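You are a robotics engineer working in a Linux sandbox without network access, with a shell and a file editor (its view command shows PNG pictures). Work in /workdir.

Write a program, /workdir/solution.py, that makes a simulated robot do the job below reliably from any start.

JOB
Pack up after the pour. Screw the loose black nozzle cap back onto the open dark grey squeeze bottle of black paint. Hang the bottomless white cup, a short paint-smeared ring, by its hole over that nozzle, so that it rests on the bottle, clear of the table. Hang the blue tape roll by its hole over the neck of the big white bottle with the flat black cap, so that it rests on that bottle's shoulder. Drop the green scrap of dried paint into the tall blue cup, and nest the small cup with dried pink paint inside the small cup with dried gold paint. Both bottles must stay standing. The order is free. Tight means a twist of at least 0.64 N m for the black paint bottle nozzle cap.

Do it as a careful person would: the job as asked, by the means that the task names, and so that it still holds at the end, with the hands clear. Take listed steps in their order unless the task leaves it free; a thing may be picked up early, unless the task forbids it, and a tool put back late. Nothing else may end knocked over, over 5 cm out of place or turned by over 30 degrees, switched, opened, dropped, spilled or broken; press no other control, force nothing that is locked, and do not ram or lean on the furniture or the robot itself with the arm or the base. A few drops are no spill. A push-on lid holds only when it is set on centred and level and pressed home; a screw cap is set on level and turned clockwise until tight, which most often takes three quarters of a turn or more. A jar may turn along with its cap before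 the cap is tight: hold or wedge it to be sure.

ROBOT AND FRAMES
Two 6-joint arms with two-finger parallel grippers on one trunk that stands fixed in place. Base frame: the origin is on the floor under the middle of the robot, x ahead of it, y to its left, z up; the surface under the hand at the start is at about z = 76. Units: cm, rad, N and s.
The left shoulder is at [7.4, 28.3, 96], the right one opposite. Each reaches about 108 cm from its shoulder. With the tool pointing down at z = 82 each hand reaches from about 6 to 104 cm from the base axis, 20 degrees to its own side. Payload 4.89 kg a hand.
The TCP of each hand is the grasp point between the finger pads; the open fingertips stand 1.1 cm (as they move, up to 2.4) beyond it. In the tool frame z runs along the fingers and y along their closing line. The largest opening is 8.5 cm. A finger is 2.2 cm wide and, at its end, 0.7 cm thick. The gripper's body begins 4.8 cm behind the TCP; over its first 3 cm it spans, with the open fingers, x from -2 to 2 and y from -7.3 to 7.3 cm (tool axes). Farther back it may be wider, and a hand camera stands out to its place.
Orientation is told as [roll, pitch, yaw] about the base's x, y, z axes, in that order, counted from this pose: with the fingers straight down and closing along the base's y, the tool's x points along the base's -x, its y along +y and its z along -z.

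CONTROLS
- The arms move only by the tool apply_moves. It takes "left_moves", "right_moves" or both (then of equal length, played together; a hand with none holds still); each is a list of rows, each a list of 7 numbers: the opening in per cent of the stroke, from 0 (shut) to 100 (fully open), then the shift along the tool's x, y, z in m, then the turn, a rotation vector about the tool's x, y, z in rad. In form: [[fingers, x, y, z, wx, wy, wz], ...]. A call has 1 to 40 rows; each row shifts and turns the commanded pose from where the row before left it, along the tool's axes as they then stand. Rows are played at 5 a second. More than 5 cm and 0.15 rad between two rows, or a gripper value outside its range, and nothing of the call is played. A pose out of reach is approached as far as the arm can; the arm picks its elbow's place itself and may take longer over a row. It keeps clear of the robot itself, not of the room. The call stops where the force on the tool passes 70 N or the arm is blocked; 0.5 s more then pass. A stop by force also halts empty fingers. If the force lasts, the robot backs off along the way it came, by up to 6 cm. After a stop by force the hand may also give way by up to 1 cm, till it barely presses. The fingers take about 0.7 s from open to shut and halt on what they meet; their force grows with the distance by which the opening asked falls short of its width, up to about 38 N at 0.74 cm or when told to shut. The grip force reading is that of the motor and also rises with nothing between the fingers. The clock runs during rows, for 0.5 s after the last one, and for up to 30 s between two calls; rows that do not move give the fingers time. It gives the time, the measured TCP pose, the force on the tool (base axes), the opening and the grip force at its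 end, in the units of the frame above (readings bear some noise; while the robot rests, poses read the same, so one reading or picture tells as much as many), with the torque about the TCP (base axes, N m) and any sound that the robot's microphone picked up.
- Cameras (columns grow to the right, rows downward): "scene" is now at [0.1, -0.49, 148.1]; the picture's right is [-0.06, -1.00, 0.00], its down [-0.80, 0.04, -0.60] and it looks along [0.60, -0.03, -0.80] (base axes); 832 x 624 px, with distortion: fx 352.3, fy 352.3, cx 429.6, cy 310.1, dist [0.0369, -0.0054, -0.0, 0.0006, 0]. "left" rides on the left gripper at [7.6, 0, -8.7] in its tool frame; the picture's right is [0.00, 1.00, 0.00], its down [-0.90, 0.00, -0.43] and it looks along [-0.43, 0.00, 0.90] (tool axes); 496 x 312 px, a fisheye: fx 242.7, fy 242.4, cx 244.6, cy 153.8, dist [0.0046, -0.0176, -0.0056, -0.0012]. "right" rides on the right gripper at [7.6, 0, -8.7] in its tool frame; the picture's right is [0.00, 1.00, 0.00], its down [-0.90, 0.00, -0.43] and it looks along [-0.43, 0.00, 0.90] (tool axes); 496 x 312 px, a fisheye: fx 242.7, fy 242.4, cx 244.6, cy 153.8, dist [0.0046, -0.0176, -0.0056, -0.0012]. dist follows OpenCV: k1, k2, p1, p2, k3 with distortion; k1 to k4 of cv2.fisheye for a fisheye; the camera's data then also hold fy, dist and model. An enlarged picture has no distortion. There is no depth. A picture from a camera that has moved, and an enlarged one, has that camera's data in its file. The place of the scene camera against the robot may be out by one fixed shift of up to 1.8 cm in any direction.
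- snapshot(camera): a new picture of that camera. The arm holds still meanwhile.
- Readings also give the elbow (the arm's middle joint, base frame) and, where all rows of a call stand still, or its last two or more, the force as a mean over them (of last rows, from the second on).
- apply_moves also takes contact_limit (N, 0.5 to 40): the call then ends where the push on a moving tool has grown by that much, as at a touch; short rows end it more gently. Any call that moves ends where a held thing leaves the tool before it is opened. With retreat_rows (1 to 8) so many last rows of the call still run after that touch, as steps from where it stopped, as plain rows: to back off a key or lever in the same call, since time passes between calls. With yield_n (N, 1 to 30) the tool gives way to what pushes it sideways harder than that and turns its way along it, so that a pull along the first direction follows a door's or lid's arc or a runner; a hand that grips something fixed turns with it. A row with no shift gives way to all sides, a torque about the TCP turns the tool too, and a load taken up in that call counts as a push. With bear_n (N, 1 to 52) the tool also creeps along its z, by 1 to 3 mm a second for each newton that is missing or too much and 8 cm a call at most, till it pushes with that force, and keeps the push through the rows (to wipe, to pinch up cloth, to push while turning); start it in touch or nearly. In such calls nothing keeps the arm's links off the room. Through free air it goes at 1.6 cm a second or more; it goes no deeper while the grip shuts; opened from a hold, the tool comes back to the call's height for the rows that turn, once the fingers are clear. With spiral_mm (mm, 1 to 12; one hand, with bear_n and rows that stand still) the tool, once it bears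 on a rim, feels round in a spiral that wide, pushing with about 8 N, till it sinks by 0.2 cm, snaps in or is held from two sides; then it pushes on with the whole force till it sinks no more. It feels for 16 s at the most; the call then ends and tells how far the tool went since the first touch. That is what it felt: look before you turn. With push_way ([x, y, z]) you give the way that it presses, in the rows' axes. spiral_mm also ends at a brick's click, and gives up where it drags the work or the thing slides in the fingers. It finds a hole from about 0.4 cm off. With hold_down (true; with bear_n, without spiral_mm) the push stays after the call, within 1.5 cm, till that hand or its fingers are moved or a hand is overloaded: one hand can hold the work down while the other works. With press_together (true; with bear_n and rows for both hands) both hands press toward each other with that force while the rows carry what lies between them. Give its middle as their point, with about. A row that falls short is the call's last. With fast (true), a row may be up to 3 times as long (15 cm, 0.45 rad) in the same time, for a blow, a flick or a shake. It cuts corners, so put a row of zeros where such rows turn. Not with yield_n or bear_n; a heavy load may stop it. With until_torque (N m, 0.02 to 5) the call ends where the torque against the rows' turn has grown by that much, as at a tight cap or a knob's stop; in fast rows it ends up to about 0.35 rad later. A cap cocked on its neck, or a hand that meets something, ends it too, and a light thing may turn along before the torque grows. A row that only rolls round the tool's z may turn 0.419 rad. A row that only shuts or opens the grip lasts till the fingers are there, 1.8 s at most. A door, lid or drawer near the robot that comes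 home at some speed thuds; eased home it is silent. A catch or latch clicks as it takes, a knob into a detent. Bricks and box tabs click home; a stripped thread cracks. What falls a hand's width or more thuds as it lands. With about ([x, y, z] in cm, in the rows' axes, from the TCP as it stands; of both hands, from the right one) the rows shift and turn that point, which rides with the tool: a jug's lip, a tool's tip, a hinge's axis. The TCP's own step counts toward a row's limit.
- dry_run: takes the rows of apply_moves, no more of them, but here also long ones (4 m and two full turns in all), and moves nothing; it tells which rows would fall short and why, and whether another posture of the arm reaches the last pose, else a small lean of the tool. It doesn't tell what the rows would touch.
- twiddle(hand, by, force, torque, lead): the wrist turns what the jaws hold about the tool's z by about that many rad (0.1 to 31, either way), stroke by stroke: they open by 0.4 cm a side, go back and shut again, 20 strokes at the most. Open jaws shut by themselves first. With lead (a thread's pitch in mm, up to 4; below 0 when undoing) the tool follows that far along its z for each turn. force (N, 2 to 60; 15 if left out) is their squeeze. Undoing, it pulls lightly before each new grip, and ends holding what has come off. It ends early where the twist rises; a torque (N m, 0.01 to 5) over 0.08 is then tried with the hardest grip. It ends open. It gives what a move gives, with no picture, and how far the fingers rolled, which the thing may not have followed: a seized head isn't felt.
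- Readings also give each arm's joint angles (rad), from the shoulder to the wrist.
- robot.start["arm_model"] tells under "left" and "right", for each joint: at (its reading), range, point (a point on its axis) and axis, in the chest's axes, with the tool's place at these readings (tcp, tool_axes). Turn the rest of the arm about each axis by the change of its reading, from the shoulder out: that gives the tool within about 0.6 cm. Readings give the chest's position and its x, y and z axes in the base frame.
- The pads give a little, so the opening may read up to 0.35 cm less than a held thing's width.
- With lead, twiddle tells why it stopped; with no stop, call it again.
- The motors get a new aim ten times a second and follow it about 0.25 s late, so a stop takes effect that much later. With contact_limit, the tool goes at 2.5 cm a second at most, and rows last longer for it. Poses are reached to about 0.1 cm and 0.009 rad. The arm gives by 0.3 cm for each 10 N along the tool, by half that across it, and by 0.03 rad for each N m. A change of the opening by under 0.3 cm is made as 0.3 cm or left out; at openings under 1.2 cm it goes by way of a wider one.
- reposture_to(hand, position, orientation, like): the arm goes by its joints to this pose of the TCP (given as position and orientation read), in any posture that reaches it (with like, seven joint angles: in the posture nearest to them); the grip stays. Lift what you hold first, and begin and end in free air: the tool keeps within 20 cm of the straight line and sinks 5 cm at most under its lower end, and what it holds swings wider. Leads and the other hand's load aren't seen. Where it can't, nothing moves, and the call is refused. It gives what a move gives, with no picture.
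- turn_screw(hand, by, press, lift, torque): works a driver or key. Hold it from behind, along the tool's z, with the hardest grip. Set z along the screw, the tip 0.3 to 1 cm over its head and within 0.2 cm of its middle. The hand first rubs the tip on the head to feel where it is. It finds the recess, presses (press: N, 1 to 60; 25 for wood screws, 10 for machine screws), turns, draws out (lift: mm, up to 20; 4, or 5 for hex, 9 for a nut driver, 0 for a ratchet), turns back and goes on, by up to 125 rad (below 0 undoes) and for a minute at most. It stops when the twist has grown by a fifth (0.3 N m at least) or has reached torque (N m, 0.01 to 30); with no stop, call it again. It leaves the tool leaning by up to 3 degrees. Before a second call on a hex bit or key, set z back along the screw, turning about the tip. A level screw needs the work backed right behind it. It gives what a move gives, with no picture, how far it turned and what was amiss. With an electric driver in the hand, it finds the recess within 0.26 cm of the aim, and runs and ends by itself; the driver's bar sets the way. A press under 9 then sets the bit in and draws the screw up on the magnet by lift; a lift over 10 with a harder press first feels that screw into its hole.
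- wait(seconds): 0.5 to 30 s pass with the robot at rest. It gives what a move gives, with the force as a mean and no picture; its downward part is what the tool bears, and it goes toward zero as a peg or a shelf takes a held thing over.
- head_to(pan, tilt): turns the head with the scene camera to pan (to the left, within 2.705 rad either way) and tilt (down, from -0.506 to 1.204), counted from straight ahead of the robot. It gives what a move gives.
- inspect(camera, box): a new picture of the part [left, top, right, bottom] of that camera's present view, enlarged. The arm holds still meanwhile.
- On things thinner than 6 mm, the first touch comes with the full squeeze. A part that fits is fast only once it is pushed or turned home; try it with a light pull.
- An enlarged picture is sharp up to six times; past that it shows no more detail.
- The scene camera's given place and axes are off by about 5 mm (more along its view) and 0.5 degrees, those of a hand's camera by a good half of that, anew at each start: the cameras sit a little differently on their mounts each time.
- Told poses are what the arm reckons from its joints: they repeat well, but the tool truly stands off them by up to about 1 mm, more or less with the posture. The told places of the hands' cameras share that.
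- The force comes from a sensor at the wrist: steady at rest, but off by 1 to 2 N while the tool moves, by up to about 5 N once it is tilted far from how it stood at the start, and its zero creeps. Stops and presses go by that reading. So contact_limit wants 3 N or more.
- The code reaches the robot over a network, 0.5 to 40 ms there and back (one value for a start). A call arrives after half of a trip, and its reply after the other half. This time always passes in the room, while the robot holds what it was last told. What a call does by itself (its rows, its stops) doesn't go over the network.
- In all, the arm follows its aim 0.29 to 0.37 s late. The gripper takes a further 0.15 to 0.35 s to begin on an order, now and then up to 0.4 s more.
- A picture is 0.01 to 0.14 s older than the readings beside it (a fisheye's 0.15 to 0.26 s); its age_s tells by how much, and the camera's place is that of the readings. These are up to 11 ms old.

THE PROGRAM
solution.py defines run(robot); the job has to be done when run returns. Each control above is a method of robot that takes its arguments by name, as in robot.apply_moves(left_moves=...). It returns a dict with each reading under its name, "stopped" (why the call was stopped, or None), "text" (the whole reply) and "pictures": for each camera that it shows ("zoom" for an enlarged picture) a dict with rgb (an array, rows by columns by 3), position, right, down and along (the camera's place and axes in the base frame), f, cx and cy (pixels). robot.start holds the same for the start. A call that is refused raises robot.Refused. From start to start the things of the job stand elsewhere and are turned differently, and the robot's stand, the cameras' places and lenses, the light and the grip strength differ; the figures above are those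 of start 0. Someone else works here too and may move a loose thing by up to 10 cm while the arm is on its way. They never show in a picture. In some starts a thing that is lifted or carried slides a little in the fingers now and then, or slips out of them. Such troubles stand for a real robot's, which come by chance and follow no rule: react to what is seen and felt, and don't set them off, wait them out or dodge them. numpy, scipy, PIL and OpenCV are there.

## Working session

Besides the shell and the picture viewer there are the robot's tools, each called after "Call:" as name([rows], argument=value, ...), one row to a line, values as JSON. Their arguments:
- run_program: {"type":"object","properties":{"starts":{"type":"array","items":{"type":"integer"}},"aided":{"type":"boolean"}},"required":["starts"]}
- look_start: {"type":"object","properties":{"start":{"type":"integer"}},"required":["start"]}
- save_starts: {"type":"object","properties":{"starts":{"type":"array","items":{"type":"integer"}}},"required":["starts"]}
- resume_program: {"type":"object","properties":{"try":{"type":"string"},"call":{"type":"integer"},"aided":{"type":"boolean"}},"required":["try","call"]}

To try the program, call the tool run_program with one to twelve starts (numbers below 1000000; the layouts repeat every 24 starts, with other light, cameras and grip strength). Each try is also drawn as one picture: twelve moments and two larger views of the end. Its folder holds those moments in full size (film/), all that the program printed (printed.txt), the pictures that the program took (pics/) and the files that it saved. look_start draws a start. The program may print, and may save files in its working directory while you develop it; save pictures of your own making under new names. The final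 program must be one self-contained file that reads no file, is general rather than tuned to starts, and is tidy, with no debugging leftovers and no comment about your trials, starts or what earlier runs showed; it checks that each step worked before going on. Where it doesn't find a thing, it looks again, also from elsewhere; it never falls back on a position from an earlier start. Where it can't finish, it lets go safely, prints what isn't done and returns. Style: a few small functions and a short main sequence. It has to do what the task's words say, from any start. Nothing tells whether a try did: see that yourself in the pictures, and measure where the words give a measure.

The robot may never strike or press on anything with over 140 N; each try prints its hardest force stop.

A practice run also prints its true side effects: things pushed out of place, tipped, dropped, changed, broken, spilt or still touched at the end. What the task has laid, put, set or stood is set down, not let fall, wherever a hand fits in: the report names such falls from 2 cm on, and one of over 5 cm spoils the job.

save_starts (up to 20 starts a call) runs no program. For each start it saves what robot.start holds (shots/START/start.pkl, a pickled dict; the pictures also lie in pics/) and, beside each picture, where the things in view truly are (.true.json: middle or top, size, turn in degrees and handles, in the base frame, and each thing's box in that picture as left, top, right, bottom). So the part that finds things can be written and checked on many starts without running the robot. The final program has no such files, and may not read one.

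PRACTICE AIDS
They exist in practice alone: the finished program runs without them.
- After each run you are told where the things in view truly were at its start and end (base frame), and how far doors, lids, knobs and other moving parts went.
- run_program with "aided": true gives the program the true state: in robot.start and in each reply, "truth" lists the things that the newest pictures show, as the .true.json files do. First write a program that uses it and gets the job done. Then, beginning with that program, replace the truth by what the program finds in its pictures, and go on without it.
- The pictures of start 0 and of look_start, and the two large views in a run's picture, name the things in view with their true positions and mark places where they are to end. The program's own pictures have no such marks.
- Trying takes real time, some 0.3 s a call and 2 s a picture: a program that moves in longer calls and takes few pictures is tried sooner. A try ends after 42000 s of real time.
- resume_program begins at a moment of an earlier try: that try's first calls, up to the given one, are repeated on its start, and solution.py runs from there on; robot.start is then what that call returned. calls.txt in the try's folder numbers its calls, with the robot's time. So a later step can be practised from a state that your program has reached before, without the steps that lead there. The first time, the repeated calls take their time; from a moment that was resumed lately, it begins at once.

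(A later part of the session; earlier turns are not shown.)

View /workdir/dev/o.png

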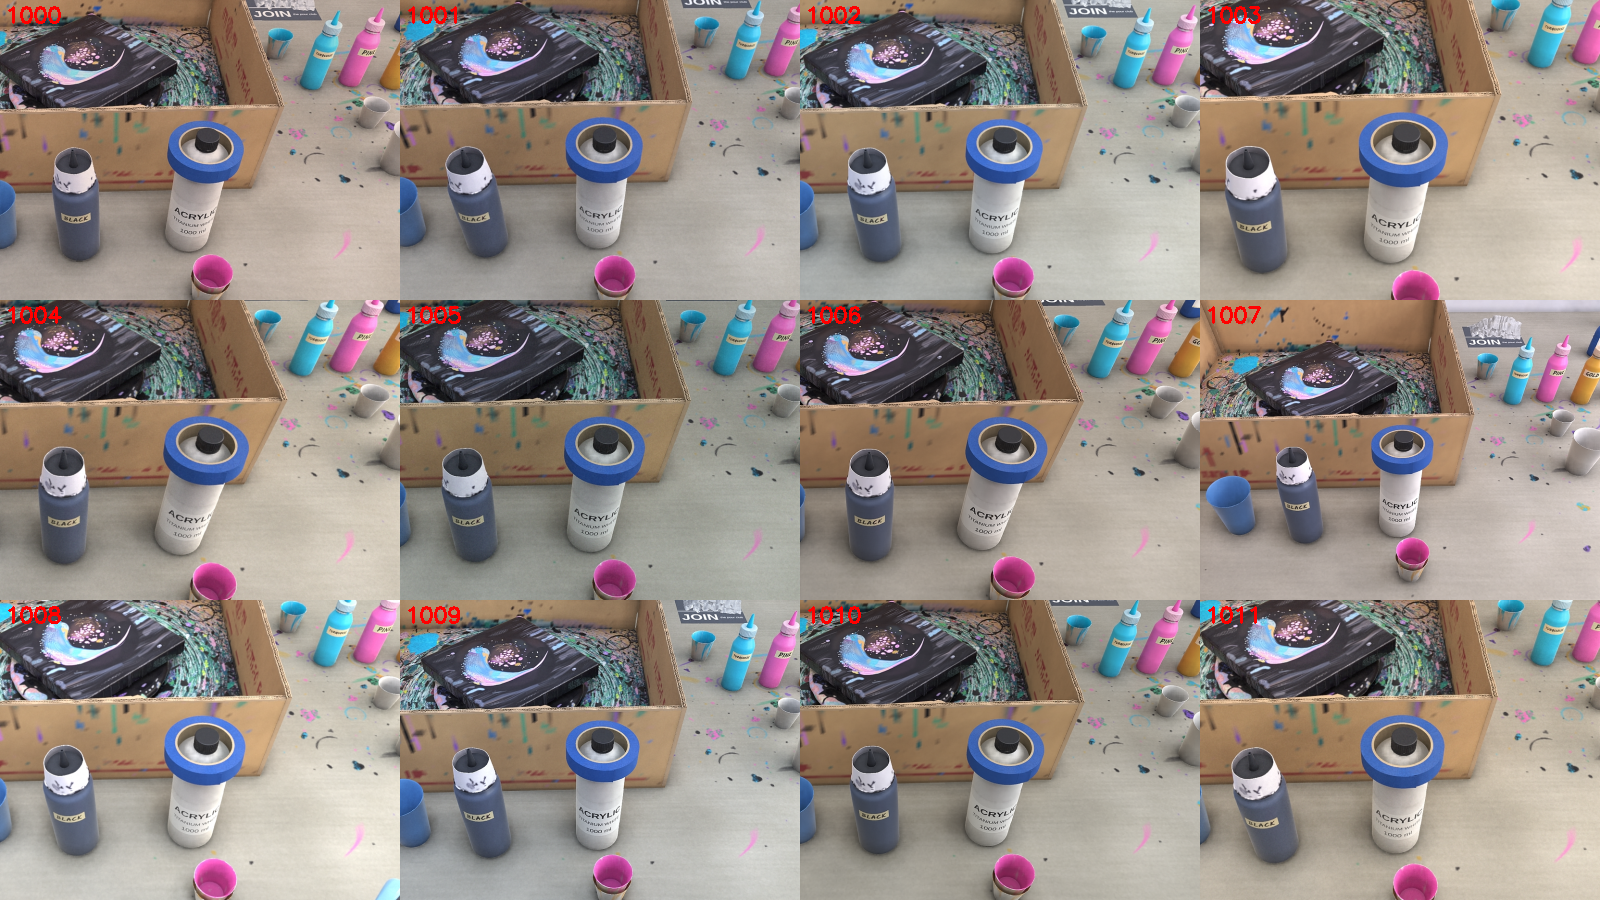

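Call:
run_program(starts=[1012,1013,1014,1015,1016,1017,1018,1019,1020,1021,1022,1023])

```text
start 1012: the program ran to its end; ended at 343 s after 216 calls; force stops 0; side effects: none; picture: runs/040_start1012/film.png
truly, at the start (base frame, cm): black paint bottle middle [50.0, 0.0, 86.4], turned -90.0 degrees; bottomless plastic cup middle [95.0, 0.0, 86.8], turned -90.0 degrees; masking tape middle [45.0, -37.0, 77.2], turned -90.0 degrees; bottle of titanium white acrylic middle [52.0, -20.0, 88.4], turned -90.0 degrees; dried paint skin middle [38.9, 11.9, 76.6], turned 0.0 degrees; blue rinsing cup middle [52.0, 15.0, 81.5], turned -90.0 degrees; used cup with dried pink paint middle [39.0, -8.0, 79.0], turned -90.0 degrees; used cup with dried gold paint middle [39.0, -22.0, 79.0], turned -90.0 degrees; titanium white acrylic cap middle [52.0, -20.0, 100.3], turned -90.0 degrees; black paint bottle nozzle cap middle [49.0, 28.0, 78.3], turned -90.0 degrees
truly, at the end (base frame, cm): black paint bottle middle [50.1, -0.1, 86.4], turned -90.0 degrees; bottomless plastic cup middle [50.1, -0.1, 96.1], turned -60.0 degrees; masking tape middle [52.0, -20.0, 98.2], turned -76.0 degrees; bottle of titanium white acrylic middle [52.0, -20.0, 88.4], turned -90.0 degrees; blue rinsing cup middle [52.0, 15.0, 81.5], turned -90.0 degrees; used cup with dried pink paint middle [38.9, -22.1, 81.1], turned -107.0 degrees; used cup with dried gold paint middle [38.9, -22.1, 79.0], turned -84.0 degrees; titanium white acrylic cap middle [52.0, -20.0, 100.3], turned -90.0 degrees
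truly, parts that move: paint spinner turns from 0 (shut) to 360 (open) degrees: -0 at the start, -0 to -0 on the way, 0 at the end
All done.

start 1013: the program ran to its end; ended at 319 s after 202 calls; force stops 0; side effects: none; picture: runs/040_start1013/film.png
truly, at the start (base frame, cm): black paint bottle middle [40.0, 10.0, 86.4], turned -90.0 degrees; bottomless plastic cup middle [85.0, 10.0, 86.8], turned -90.0 degrees; masking tape middle [35.0, -27.0, 77.2], turned -90.0 degrees; bottle of titanium white acrylic middle [42.0, -10.0, 88.4], turned -90.0 degrees; dried paint skin middle [28.9, 21.9, 76.6], turned 0.0 degrees; blue rinsing cup middle [42.0, 25.0, 81.5], turned -90.0 degrees; used cup with dried pink paint middle [29.0, 2.0, 79.0], turned -90.0 degrees; used cup with dried gold paint middle [29.0, -12.0, 79.0], turned -90.0 degrees; titanium white acrylic cap middle [42.0, -10.0, 100.3], turned -90.0 degrees
truly, at the end (base frame, cm): black paint bottle middle [40.1, 9.9, 86.4], turned -90.0 degrees; bottomless plastic cup middle [40.0, 9.9, 96.0], turned -99.0 degrees; masking tape middle [42.1, -10.0, 98.2], turned -75.0 degrees; bottle of titanium white acrylic middle [42.0, -10.0, 88.4], turned -90.0 degrees; dried paint skin middle [42.1, 25.0, 77.0], turned 89.0 degrees; blue rinsing cup middle [42.0, 25.0, 81.5], turned -90.0 degrees; used cup with dried pink paint middle [29.0, -11.9, 81.1], turned -109.0 degrees; used cup with dried gold paint middle [29.0, -11.9, 79.0], turned -87.0 degrees; white mixing cup middle [60.0, -56.0, 80.8], turned -90.0 degrees; titanium white acrylic cap middle [42.0, -10.0, 100.3], turned -90.0 degrees; wooden stir stick middle [58.0, -67.0, 76.1], turned -8.0 degrees
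truly, parts that move: paint spinner turns from 0 (shut) to 360 (open) degrees: -0 at the start, -0 to -0 on the way, 0 at the end
All done.

start 1014: the program ran to its end; ended at 313 s after 202 calls; force stops 0; side effects: none; picture: runs/040_start1014/film.png
truly, at the start (base frame, cm): black paint bottle middle [40.0, 10.0, 86.4], turned -90.0 degrees; bottomless plastic cup middle [85.0, 10.0, 86.8], turned -90.0 degrees; masking tape middle [35.0, -27.0, 77.2], turned -90.0 degrees; bottle of titanium white acrylic middle [42.0, -10.0, 88.4], turned -90.0 degrees; dried paint skin middle [28.9, 21.9, 76.6], turned 0.0 degrees; blue rinsing cup middle [42.0, 25.0, 81.5], turned -90.0 degrees; used cup with dried pink paint middle [29.0, 2.0, 79.0], turned -90.0 degrees; used cup with dried gold paint middle [29.0, -12.0, 79.0], turned -90.0 degrees; titanium white acrylic cap middle [42.0, -10.0, 100.3], turned -90.0 degrees; black paint bottle nozzle cap middle [39.0, 38.0, 78.3], turned -90.0 degrees
truly, at the end (base frame, cm): black paint bottle middle [40.1, 10.1, 86.4], turned -90.0 degrees; bottomless plastic cup middle [40.1, 10.1, 96.0], turned -112.0 degrees; masking tape middle [42.1, -10.0, 98.1], turned -81.0 degrees; bottle of titanium white acrylic middle [42.0, -10.0, 88.4], turned -90.0 degrees; dried paint skin middle [41.7, 25.1, 77.0], turned 78.0 degrees; blue rinsing cup middle [42.0, 25.0, 81.5], turned -90.0 degrees; used cup with dried pink paint middle [29.0, -12.0, 81.1], turned -108.0 degrees; used cup with dried gold paint middle [29.0, -12.0, 79.0], turned -86.0 degrees; white mixing cup middle [60.0, -56.0, 80.8], turned -90.0 degrees; titanium white acrylic cap middle [42.0, -10.0, 100.3], turned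 -90.0 degrees; wooden stir stick middle [58.0, -67.0, 76.1], turned -8.0 degrees
truly, parts that move: paint spinner turns from 0 (shut) to 360 (open) degrees: -0 at the start, -0 to -0 on the way, 0 at the end
All done.

start 1015: the program ran to its end; ended at 312 s after 203 calls; force stops 0; side effects: none; picture: runs/040_start1015/film.png
truly, at the start (base frame, cm): black paint bottle middle [50.0, 5.0, 86.4], turned -90.0 degrees; bottomless plastic cup middle [95.0, 5.0, 86.8], turned -90.0 degrees; masking tape middle [45.0, -32.0, 77.2], turned -90.0 degrees; bottle of titanium white acrylic middle [52.0, -15.0, 88.4], turned -90.0 degrees; dried paint skin middle [38.9, 16.9, 76.6], turned 0.0 degrees; blue rinsing cup middle [52.0, 20.0, 81.5], turned -90.0 degrees; used cup with dried pink paint middle [39.0, -3.0, 79.0], turned -90.0 degrees; used cup with dried gold paint middle [39.0, -17.0, 79.0], turned -90.0 degrees; titanium white acrylic cap middle [52.0, -15.0, 100.3], turned -90.0 degrees
truly, at the end (base frame, cm): black paint bottle middle [49.8, 4.9, 86.4], turned -90.0 degrees; bottomless plastic cup middle [49.7, 4.9, 96.1], turned -118.0 degrees; masking tape middle [52.0, -15.0, 97.9], turned -60.0 degrees; bottle of titanium white acrylic middle [52.0, -15.0, 88.4], turned -90.0 degrees; dried paint skin middle [52.1, 19.9, 77.0], turned 74.0 degrees; blue rinsing cup middle [52.0, 20.0, 81.5], turned -90.0 degrees; used cup with dried pink paint middle [39.0, -17.1, 81.1], turned -107.0 degrees; used cup with dried gold paint middle [39.0, -17.1, 79.0], turned -87.0 degrees; titanium white acrylic cap middle [52.0, -15.0, 100.3], turned -90.0 degrees
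truly, parts that move: paint spinner turns from 0 (shut) to 360 (open) degrees: -0 at the start, -0 to 0.1 on the way, 0.1 at the end
All done.

start 1016: the program ran to its end; ended at 325 s after 214 calls; force stops 0; side effects: none; picture: runs/040_start1016/film.png
truly, at the start (base frame, cm): black paint bottle middle [50.0, 5.0, 86.4], turned -90.0 degrees; bottomless plastic cup middle [95.0, 5.0, 86.8], turned -90.0 degrees; masking tape middle [45.0, -32.0, 77.2], turned -90.0 degrees; bottle of titanium white acrylic middle [52.0, -15.0, 88.4], turned -90.0 degrees; dried paint skin middle [38.9, 16.9, 76.6], turned 0.0 degrees; blue rinsing cup middle [52.0, 20.0, 81.5], turned -90.0 degrees; used cup with dried pink paint middle [39.0, -3.0, 79.0], turned -90.0 degrees; used cup with dried gold paint middle [39.0, -17.0, 79.0], turned -90.0 degrees; titanium white acrylic cap middle [52.0, -15.0, 100.3], turned -90.0 degrees
truly, at the end (base frame, cm): black paint bottle middle [49.9, 4.9, 86.4], turned -90.0 degrees; bottomless plastic cup middle [49.9, 4.9, 96.0], turned -85.0 degrees; masking tape middle [52.0, -15.0, 97.9], turned -60.0 degrees; bottle of titanium white acrylic middle [52.0, -15.0, 88.4], turned -90.0 degrees; dried paint skin middle [52.1, 19.9, 77.0], turned 74.0 degrees; blue rinsing cup middle [52.0, 20.0, 81.5], turned -90.0 degrees; used cup with dried pink paint middle [38.9, -17.0, 81.1], turned -108.0 degrees; used cup with dried gold paint middle [38.9, -17.0, 79.0], turned -87.0 degrees; titanium white acrylic cap middle [52.0, -15.0, 100.3], turned -90.0 degrees
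truly, parts that move: paint spinner turns from 0 (shut) to 360 (open) degrees: -0 at the start, -0 to -0 on the way, -0 at the end
All done.

start 1017: the program ran to its end; ended at 320 s after 216 calls; force stops 0; side effects: none; picture: runs/040_start1017/film.png
truly, at the start (base frame, cm): black paint bottle middle [50.0, 10.0, 86.4], turned -90.0 degrees; bottomless plastic cup middle [95.0, 10.0, 86.8], turned -90.0 degrees; masking tape middle [45.0, -27.0, 77.2], turned -90.0 degrees; bottle of titanium white acrylic middle [52.0, -10.0, 88.4], turned -90.0 degrees; dried paint skin middle [38.9, 21.9, 76.6], turned 0.0 degrees; blue rinsing cup middle [52.0, 25.0, 81.5], turned -90.0 degrees; used cup with dried pink paint middle [39.0, 2.0, 79.0], turned -90.0 degrees; used cup with dried gold paint middle [39.0, -12.0, 79.0], turned -90.0 degrees; titanium white acrylic cap middle [52.0, -10.0, 100.3], turned -90.0 degrees; black paint bottle nozzle cap middle [49.0, 38.0, 78.3], turned -90.0 degrees
truly, at the end (base frame, cm): black paint bottle middle [49.8, 9.9, 86.4], turned -90.0 degrees; bottomless plastic cup middle [49.8, 9.9, 96.0], turned -85.0 degrees; masking tape middle [52.1, -10.0, 98.2], turned -74.0 degrees; bottle of titanium white acrylic middle [52.0, -10.0, 88.4], turned -90.0 degrees; dried paint skin middle [52.3, 24.9, 77.0], turned 93.0 degrees; blue rinsing cup middle [52.0, 25.0, 81.5], turned -90.0 degrees; used cup with dried pink paint middle [38.9, -12.1, 81.1], turned -60.0 degrees; used cup with dried gold paint middle [38.9, -12.1, 79.0], turned -85.0 degrees
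truly, parts that move: paint spinner turns from 0 (shut) to 360 (open) degrees: -0 at the start, -0 to -0 on the way, -0 at the end
All done.

start 1018: the program ran to its end; ended at 323 s after 209 calls; force stops 0; side effects: none; picture: runs/040_start1018/film.png
truly, at the start (base frame, cm): black paint bottle middle [50.0, 5.0, 86.4], turned -90.0 degrees; bottomless plastic cup middle [95.0, 5.0, 86.8], turned -90.0 degrees; masking tape middle [45.0, -32.0, 77.2], turned -90.0 degrees; bottle of titanium white acrylic middle [52.0, -15.0, 88.4], turned -90.0 degrees; dried paint skin middle [38.9, 16.9, 76.6], turned 0.0 degrees; blue rinsing cup middle [52.0, 20.0, 81.5], turned -90.0 degrees; used cup with dried pink paint middle [39.0, -3.0, 79.0], turned -90.0 degrees; used cup with dried gold paint middle [39.0, -17.0, 79.0], turned -90.0 degrees; titanium white acrylic cap middle [52.0, -15.0, 100.3], turned -90.0 degrees; black paint bottle nozzle cap middle [49.0, 33.0, 78.3], turned -90.0 degrees
truly, at the end (base frame, cm): black paint bottle middle [50.0, 4.9, 86.4], turned -91.0 degrees; bottomless plastic cup middle [50.0, 4.9, 96.0], turned -101.0 degrees; masking tape middle [52.0, -15.0, 97.9], turned -60.0 degrees; bottle of titanium white acrylic middle [52.0, -15.0, 88.4], turned -90.0 degrees; dried paint skin middle [52.1, 19.9, 77.0], turned 74.0 degrees; blue rinsing cup middle [52.0, 20.0, 81.5], turned -90.0 degrees; used cup with dried pink paint middle [38.9, -17.1, 81.1], turned -111.0 degrees; used cup with dried gold paint middle [38.9, -17.1, 79.0], turned -89.0 degrees; titanium white acrylic cap middle [52.0, -15.0, 100.3], turned -90.0 degrees
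truly, parts that move: paint spinner turns from 0 (shut) to 360 (open) degrees: -0 at the start, -0 to -0 on the way, 0 at the end
All done.

start 1019: the program ran to its end; ended at 321 s after 211 calls; force stops 0; side effects: none; picture: runs/040_start1019/film.png
truly, at the start (base frame, cm): black paint bottle middle [50.0, 0.0, 86.4], turned -90.0 degrees; bottomless plastic cup middle [95.0, 0.0, 86.8], turned -90.0 degrees; masking tape middle [45.0, -37.0, 77.2], turned -90.0 degrees; bottle of titanium white acrylic middle [52.0, -20.0, 88.4], turned -90.0 degrees; dried paint skin middle [38.9, 11.9, 76.6], turned 0.0 degrees; blue rinsing cup middle [52.0, 15.0, 81.5], turned -90.0 degrees; used cup with dried pink paint middle [39.0, -8.0, 79.0], turned -90.0 degrees; used cup with dried gold paint middle [39.0, -22.0, 79.0], turned -90.0 degrees; titanium white acrylic cap middle [52.0, -20.0, 100.3], turned -90.0 degrees
truly, at the end (base frame, cm): black paint bottle middle [50.1, -0.1, 86.4], turned -90.0 degrees; bottomless plastic cup middle [50.1, -0.1, 96.0], turned -90.0 degrees; masking tape middle [52.0, -20.0, 98.0], turned -65.0 degrees; bottle of titanium white acrylic middle [52.0, -20.0, 88.4], turned -90.0 degrees; dried paint skin middle [52.2, 14.9, 77.0], turned 74.0 degrees; blue rinsing cup middle [52.0, 15.0, 81.5], turned -90.0 degrees; used cup with dried pink paint middle [39.0, -21.9, 81.2], turned -103.0 degrees; used cup with dried gold paint middle [39.0, -21.9, 79.0], turned -86.0 degrees; titanium white acrylic cap middle [52.0, -20.0, 100.3], turned -90.0 degrees
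truly, parts that move: paint spinner turns from 0 (shut) to 360 (open) degrees: -0 at the start, -0 to 0.1 on the way, 0.1 at the end
All done.

start 1020: the program ran to its end; ended at 307 s after 202 calls; force stops 0; side effects: none; picture: runs/040_start1020/film.png
truly, at the start (base frame, cm): black paint bottle middle [50.0, 10.0, 86.4], turned -90.0 degrees; bottomless plastic cup middle [95.0, 10.0, 86.8], turned -90.0 degrees; masking tape middle [45.0, -27.0, 77.2], turned -90.0 degrees; bottle of titanium white acrylic middle [52.0, -10.0, 88.4], turned -90.0 degrees; dried paint skin middle [38.9, 21.9, 76.6], turned 0.0 degrees; blue rinsing cup middle [52.0, 25.0, 81.5], turned -90.0 degrees; used cup with dried pink paint middle [39.0, 2.0, 79.0], turned -90.0 degrees; used cup with dried gold paint middle [39.0, -12.0, 79.0], turned -90.0 degrees; titanium white acrylic cap middle [52.0, -10.0, 100.3], turned -90.0 degrees; black paint bottle nozzle cap middle [49.0, 38.0, 78.3], turned -90.0 degrees
truly, at the end (base frame, cm): black paint bottle middle [49.8, 10.1, 86.4], turned -90.0 degrees; bottomless plastic cup middle [49.8, 10.1, 96.0], turned -90.0 degrees; masking tape middle [52.0, -10.0, 98.1], turned -69.0 degrees; bottle of titanium white acrylic middle [52.0, -10.0, 88.4], turned -90.0 degrees; dried paint skin middle [52.3, 24.8, 77.0], turned 89.0 degrees; blue rinsing cup middle [52.0, 25.0, 81.5], turned -90.0 degrees; used cup with dried pink paint middle [39.1, -12.0, 81.1], turned -107.0 degrees; used cup with dried gold paint middle [39.1, -12.0, 79.0], turned -85.0 degrees
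truly, parts that move: paint spinner turns from 0 (shut) to 360 (open) degrees: -0 at the start, -0 to -0 on the way, 0 at the end
All done.

start 1021: the program ran to its end; ended at 342 s after 222 calls; force stops 0; side effects: none; picture: runs/040_start1021/film.png
truly, at the start (base frame, cm): black paint bottle middle [45.0, 0.0, 86.4], turned -90.0 degrees; bottomless plastic cup middle [90.0, 0.0, 86.8], turned -90.0 degrees; masking tape middle [40.0, -37.0, 77.2], turned -90.0 degrees; bottle of titanium white acrylic middle [47.0, -20.0, 88.4], turned -90.0 degrees; dried paint skin middle [33.9, 11.9, 76.6], turned 0.0 degrees; blue rinsing cup middle [47.0, 15.0, 81.5], turned -90.0 degrees; used cup with dried pink paint middle [34.0, -8.0, 79.0], turned -90.0 degrees; used cup with dried gold paint middle [34.0, -22.0, 79.0], turned -90.0 degrees; titanium white acrylic cap middle [47.0, -20.0, 100.3], turned -90.0 degrees; black paint bottle nozzle cap middle [44.0, 28.0, 78.3], turned -90.0 degrees
truly, at the end (base frame, cm): black paint bottle middle [45.0, 0.1, 86.4], turned -90.0 degrees; bottomless plastic cup middle [45.0, 0.1, 96.1], turned -108.0 degrees; masking tape middle [47.1, -20.0, 98.2], turned -75.0 degrees; bottle of titanium white acrylic middle [47.0, -20.0, 88.4], turned -90.0 degrees; dried paint skin middle [47.4, 14.7, 77.1], turned 79.0 degrees; blue rinsing cup middle [47.0, 15.0, 81.5], turned -90.0 degrees; used cup with dried pink paint middle [34.1, -21.9, 81.1], turned -103.0 degrees; used cup with dried gold paint middle [34.1, -21.9, 79.0], turned -83.0 degrees; titanium white acrylic cap middle [47.0, -20.0, 100.3], turned -90.0 degrees; white mixing cup middle [65.0, -66.0, 80.8], turned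 -90.0 degrees
truly, parts that move: paint spinner turns from 0 (shut) to 360 (open) degrees: -0 at the start, -0 to -0 on the way, 0 at the end
All done.

start 1022: the program ran to its end; ended at 313 s after 209 calls; force stops 0; side effects: none; picture: runs/040_start1022/film.png
truly, at the start (base frame, cm): black paint bottle middle [40.0, 10.0, 86.4], turned -90.0 degrees; bottomless plastic cup middle [85.0, 10.0, 86.8], turned -90.0 degrees; masking tape middle [35.0, -27.0, 77.2], turned -90.0 degrees; bottle of titanium white acrylic middle [42.0, -10.0, 88.4], turned -90.0 degrees; dried paint skin middle [28.9, 21.9, 76.6], turned 0.0 degrees; blue rinsing cup middle [42.0, 25.0, 81.5], turned -90.0 degrees; used cup with dried pink paint middle [29.0, 2.0, 79.0], turned -90.0 degrees; used cup with dried gold paint middle [29.0, -12.0, 79.0], turned -90.0 degrees; titanium white acrylic cap middle [42.0, -10.0, 100.3], turned -90.0 degrees; black paint bottle nozzle cap middle [39.0, 38.0, 78.3], turned -90.0 degrees
truly, at the end (base frame, cm): black paint bottle middle [39.9, 10.0, 86.4], turned -90.0 degrees; bottomless plastic cup middle [39.9, 10.0, 96.0], turned -106.0 degrees; masking tape middle [42.2, -9.9, 98.2], turned -133.0 degrees; bottle of titanium white acrylic middle [42.0, -10.0, 88.4], turned -90.0 degrees; dried paint skin middle [42.1, 24.9, 77.0], turned 88.0 degrees; blue rinsing cup middle [42.0, 25.0, 81.5], turned -90.0 degrees; used cup with dried pink paint middle [28.9, -12.0, 81.1], turned -98.0 degrees; used cup with dried gold paint middle [28.9, -12.0, 79.0], turned -94.0 degrees; white mixing cup middle [60.0, -56.0, 80.8], turned -90.0 degrees; titanium white acrylic cap middle [42.0, -10.0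, 100.3], turned -90.0 degrees; wooden stir stick middle [58.0, -67.0, 76.1], turned -8.0 degrees
truly, parts that move: paint spinner turns from 0 (shut) to 360 (open) degrees: -0 at the start, -0 to -0 on the way, 0 at the end
All done.

start 1023: the program ran to its end; ended at 311 s after 205 calls; force stops 0; side effects: none; picture: runs/040_start1023/film.png
truly, at the start (base frame, cm): black paint bottle middle [50.0, -5.0, 86.4], turned -90.0 degrees; bottomless plastic cup middle [95.0, -5.0, 86.8], turned -90.0 degrees; masking tape middle [45.0, -42.0, 77.2], turned -90.0 degrees; bottle of titanium white acrylic middle [52.0, -25.0, 88.4], turned -90.0 degrees; dried paint skin middle [38.9, 6.9, 76.6], turned 0.0 degrees; blue rinsing cup middle [52.0, 10.0, 81.5], turned -90.0 degrees; used cup with dried pink paint middle [39.0, -13.0, 79.0], turned -90.0 degrees; used cup with dried gold paint middle [39.0, -27.0, 79.0], turned -90.0 degrees; titanium white acrylic cap middle [52.0, -25.0, 100.3], turned -90.0 degrees
truly, at the end (base frame, cm): black paint bottle middle [49.8, -5.1, 86.4], turned -90.0 degrees; bottomless plastic cup middle [49.9, -5.1, 96.0], turned -90.0 degrees; masking tape middle [52.0, -25.0, 97.9], turned -60.0 degrees; bottle of titanium white acrylic middle [52.0, -25.0, 88.4], turned -90.0 degrees; dried paint skin middle [52.1, 9.9, 77.0], turned 70.0 degrees; blue rinsing cup middle [52.0, 10.0, 81.5], turned -90.0 degrees; used cup with dried pink paint middle [39.0, -27.1, 81.2], turned -104.0 degrees; used cup with dried gold paint middle [39.0, -27.1, 79.0], turned -90.0 degrees; titanium white acrylic cap middle [52.0, -25.0, 100.3], turned -90.0 degrees
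truly, parts that move: paint spinner turns from 0 (shut) to 360 (open) degrees: -0 at the start, -0 to -0 on the way, 0 at the end
All done.
```

```bash
cd /workdir && d=runs/040_start1012; cat $d/printed.txt; awk '$2>88 && $2<175 && ($4=="snapshot"||$4=="inspect")' $d/calls.txt | tr '\n' ';'; echo; ls $d/pics | grep png | tr '\n' ' '
```

```text
All done.
63 88.8 s snapshot;67 95.2 s snapshot;69 98.5 s snapshot;71 101.0 s snapshot;78 109.8 s snapshot;86 122.6 s snapshot;89 127.3 s snapshot;95 137.5 s snapshot;99 143.0 s snapshot;101 146.4 s snapshot;103 148.9 s snapshot;110 158.0 s snapshot;
000_left.png 000_right.png 000_scene.png 007_scene.png 008_scene.png 009_scene.png 012_left.png 016_left.png 019_left.png 025_right.png 029_right.png 032_right.png 036_scene.png 041_right.png 043_right.png 046_right.png 054_right.png 064_scene.png 068_right.png 075_scene.png 080_left.png 082_left.png 085_left.png 093_left.png 103_scene.png 106_left.png 114_scene.png 118_left.png 121_left.png 123_left.png 131_left.png 146_scene.png 147_zoom.png 151_right.png 154_right.png 156_right.png 163_left.png 165_left.png 167_left.png 180_scene.png 181_zoom.png 183_scene.png 187_left.png 189_left.png 197_right.png 199_right.png 201_right.png 209_right.png 218_scene.png 219_zoom.png 221_scene.png 225_right.png 227_right.png 229_right.png 237_right.png 245_scene.png 246_zoom.png 
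```

View /workdir/runs/040_start1012/pics/106_left.png

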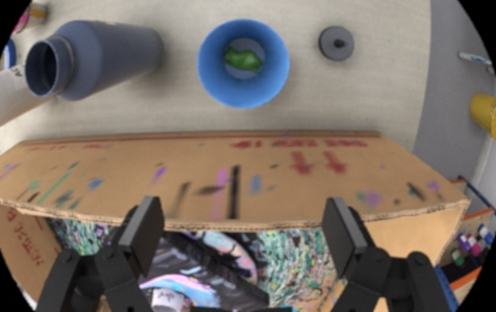

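View /workdir/runs/040_start1012/pics/093_left.png

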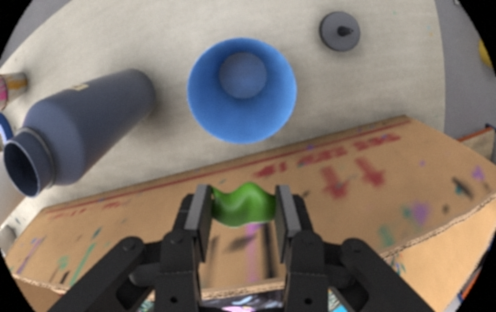

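```bash
cd /workdir && cmp solution.py dev/sol.py && echo same; ls runs/040_start1012 runs/040_start1012/pics | head -120; cat runs/040_start1012/printed.txt | head -60
```

```text
same
runs/040_start1012:
calls.txt
film
film.png
pics
printed.txt
solution.py

runs/040_start1012/pics:
000_left.json
000_left.png
000_right.json
000_right.png
000_scene.json
000_scene.png
007_scene.json
007_scene.png
008_scene.json
008_scene.png
009_scene.json
009_scene.png
012_left.json
012_left.png
016_left.json
016_left.png
019_left.json
019_left.png
025_right.json
025_right.png
029_right.json
029_right.png
032_right.json
032_right.png
036_scene.json
036_scene.png
041_right.json
041_right.png
043_right.json
043_right.png
046_right.json
046_right.png
054_right.json
054_right.png
064_scene.json
064_scene.png
068_right.json
068_right.png
075_scene.json
075_scene.png
080_left.json
080_left.png
082_left.json
082_left.png
085_left.json
085_left.png
093_left.json
093_left.png
103_scene.json
103_scene.png
106_left.json
106_left.png
114_scene.json
114_scene.png
118_left.json
118_left.png
121_left.json
121_left.png
123_left.json
123_left.png
131_left.json
131_left.png
146_scene.json
146_scene.png
147_zoom.json
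147_zoom.png
151_right.json
151_right.png
154_right.json
154_right.png
156_right.json
156_right.png
163_left.json
163_left.png
165_left.json
165_left.png
167_left.json
167_left.png
180_scene.json
180_scene.png
181_zoom.json
181_zoom.png
183_scene.json
183_scene.png
187_left.json
187_left.png
189_left.json
189_left.png
197_right.json
197_right.png
199_right.json
199_right.png
201_right.json
201_right.png
209_right.json
209_right.png
218_scene.json
218_scene.png
219_zoom.json
219_zoom.png
221_scene.json
221_scene.png
225_right.json
225_right.png
227_right.json
227_right.png
229_right.json
229_right.png
237_right.json
237_right.png
245_scene.json
All done.
```

```bash
cd /workdir && cat dev/t_end.py | head -40; python3 dev/t_end.py 'runs/040_*' && python3 -c "
from PIL import Image
print(Image.open('dev/o.png').size)"; for d in runs/040_*; do echo $d $(cat $d/printed.txt | tr '\n' ' '); done
```

```text
import sys,glob,cv2,numpy as np
ims=[]
for d in sorted(glob.glob(sys.argv[1])):
    f=sorted(glob.glob(d+'/pics/*zoom*.png'))[-1]
    im=cv2.resize(cv2.imread(f),(400,300),interpolation=cv2.INTER_AREA); cv2.putText(im,d.split('start')[-1],(5,22),0,0.7,(0,0,255),2); ims.append(im)
cv2.imwrite('dev/o.png',np.vstack([np.hstack(ims[i:i+4]) for i in range(0,len(ims),4)]))
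(1600, 900)
runs/040_start1012 All done.
runs/040_start1013 All done.
runs/040_start1014 All done.
runs/040_start1015 All done.
runs/040_start1016 All done.
runs/040_start1017 All done.
runs/040_start1018 All done.
runs/040_start1019 All done.
runs/040_start1020 All done.
runs/040_start1021 All done.
runs/040_start1022 All done.
runs/040_start1023 All done.
```

View /workdir/runs/040_start1012/film.png

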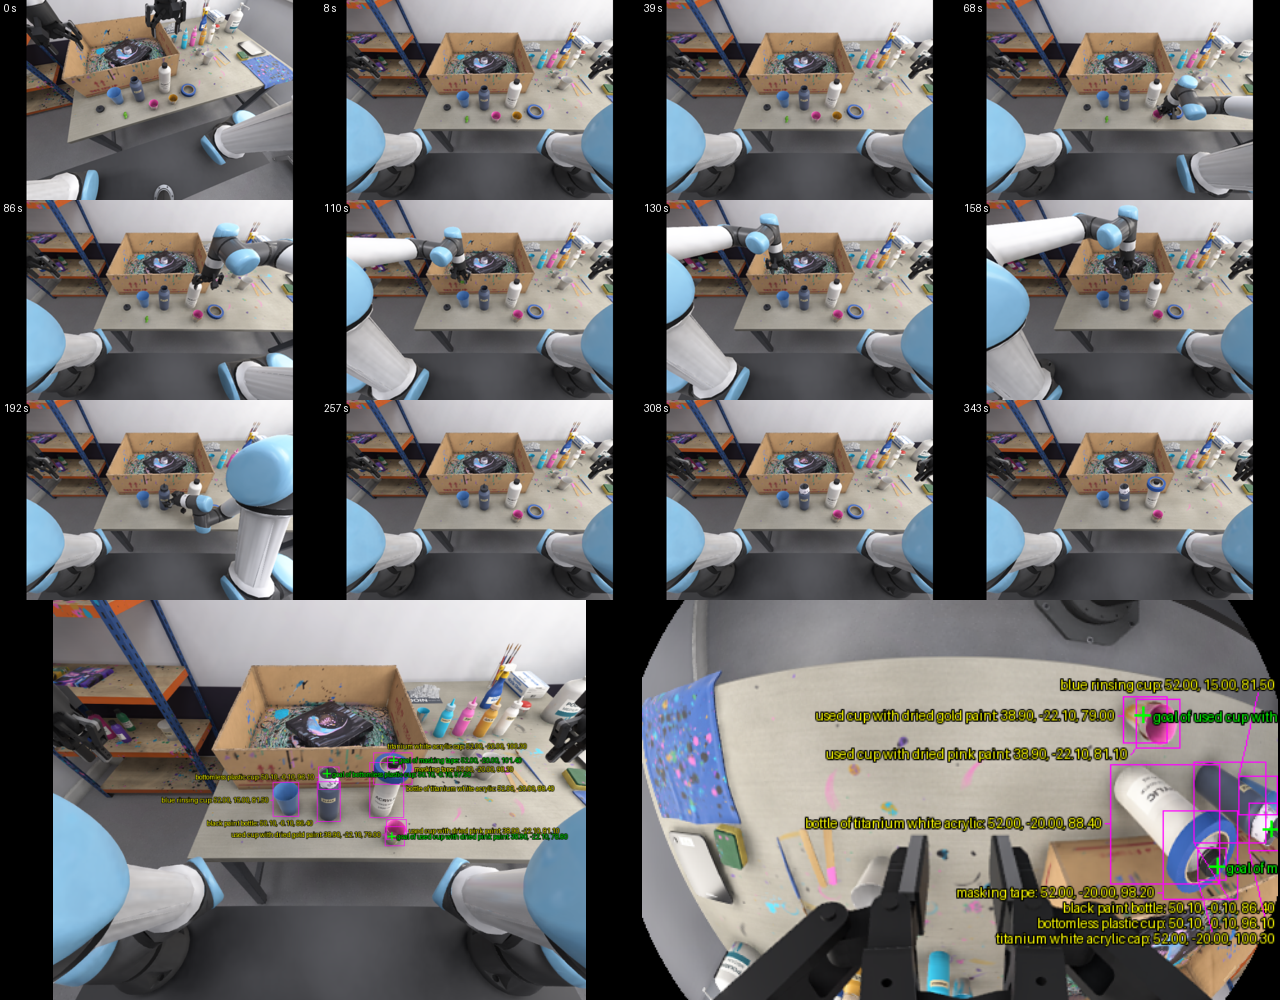

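View /workdir/dev/o.png

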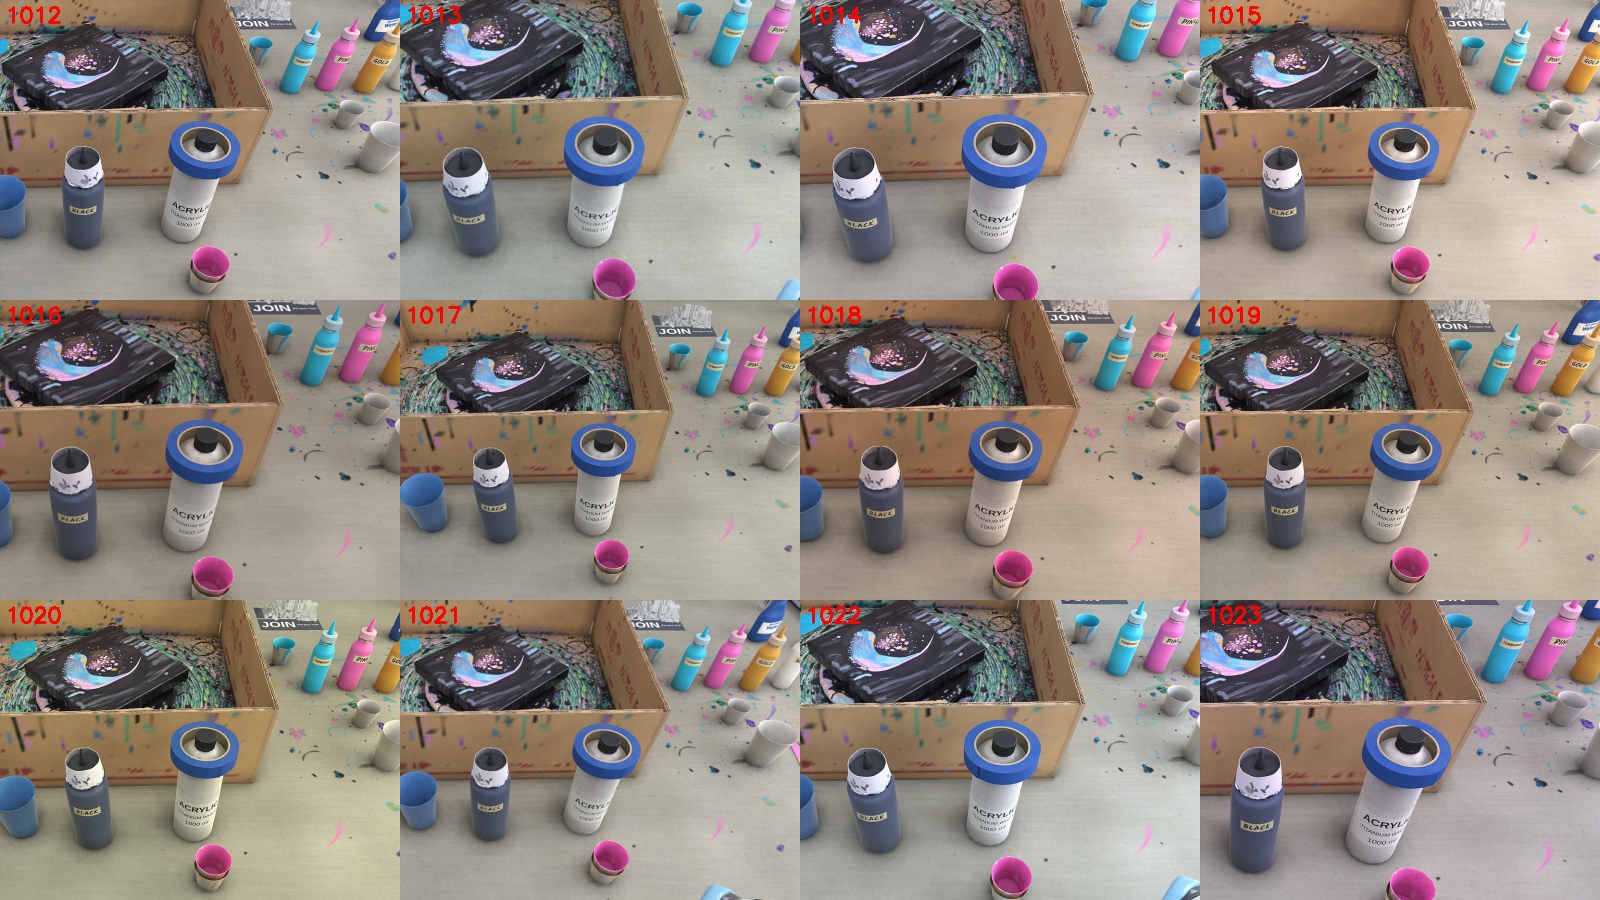

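```bash
cd /workdir && for d in runs/039_* runs/040_*; do cmp -s $d/solution.py solution.py || echo "differs $d"; done; python3 -m py_compile solution.py && wc -l solution.py; grep -nE "open\(|pickle|truth|imwrite|imread" solution.py; echo checked
```

```text
1133 solution.py
checked
```

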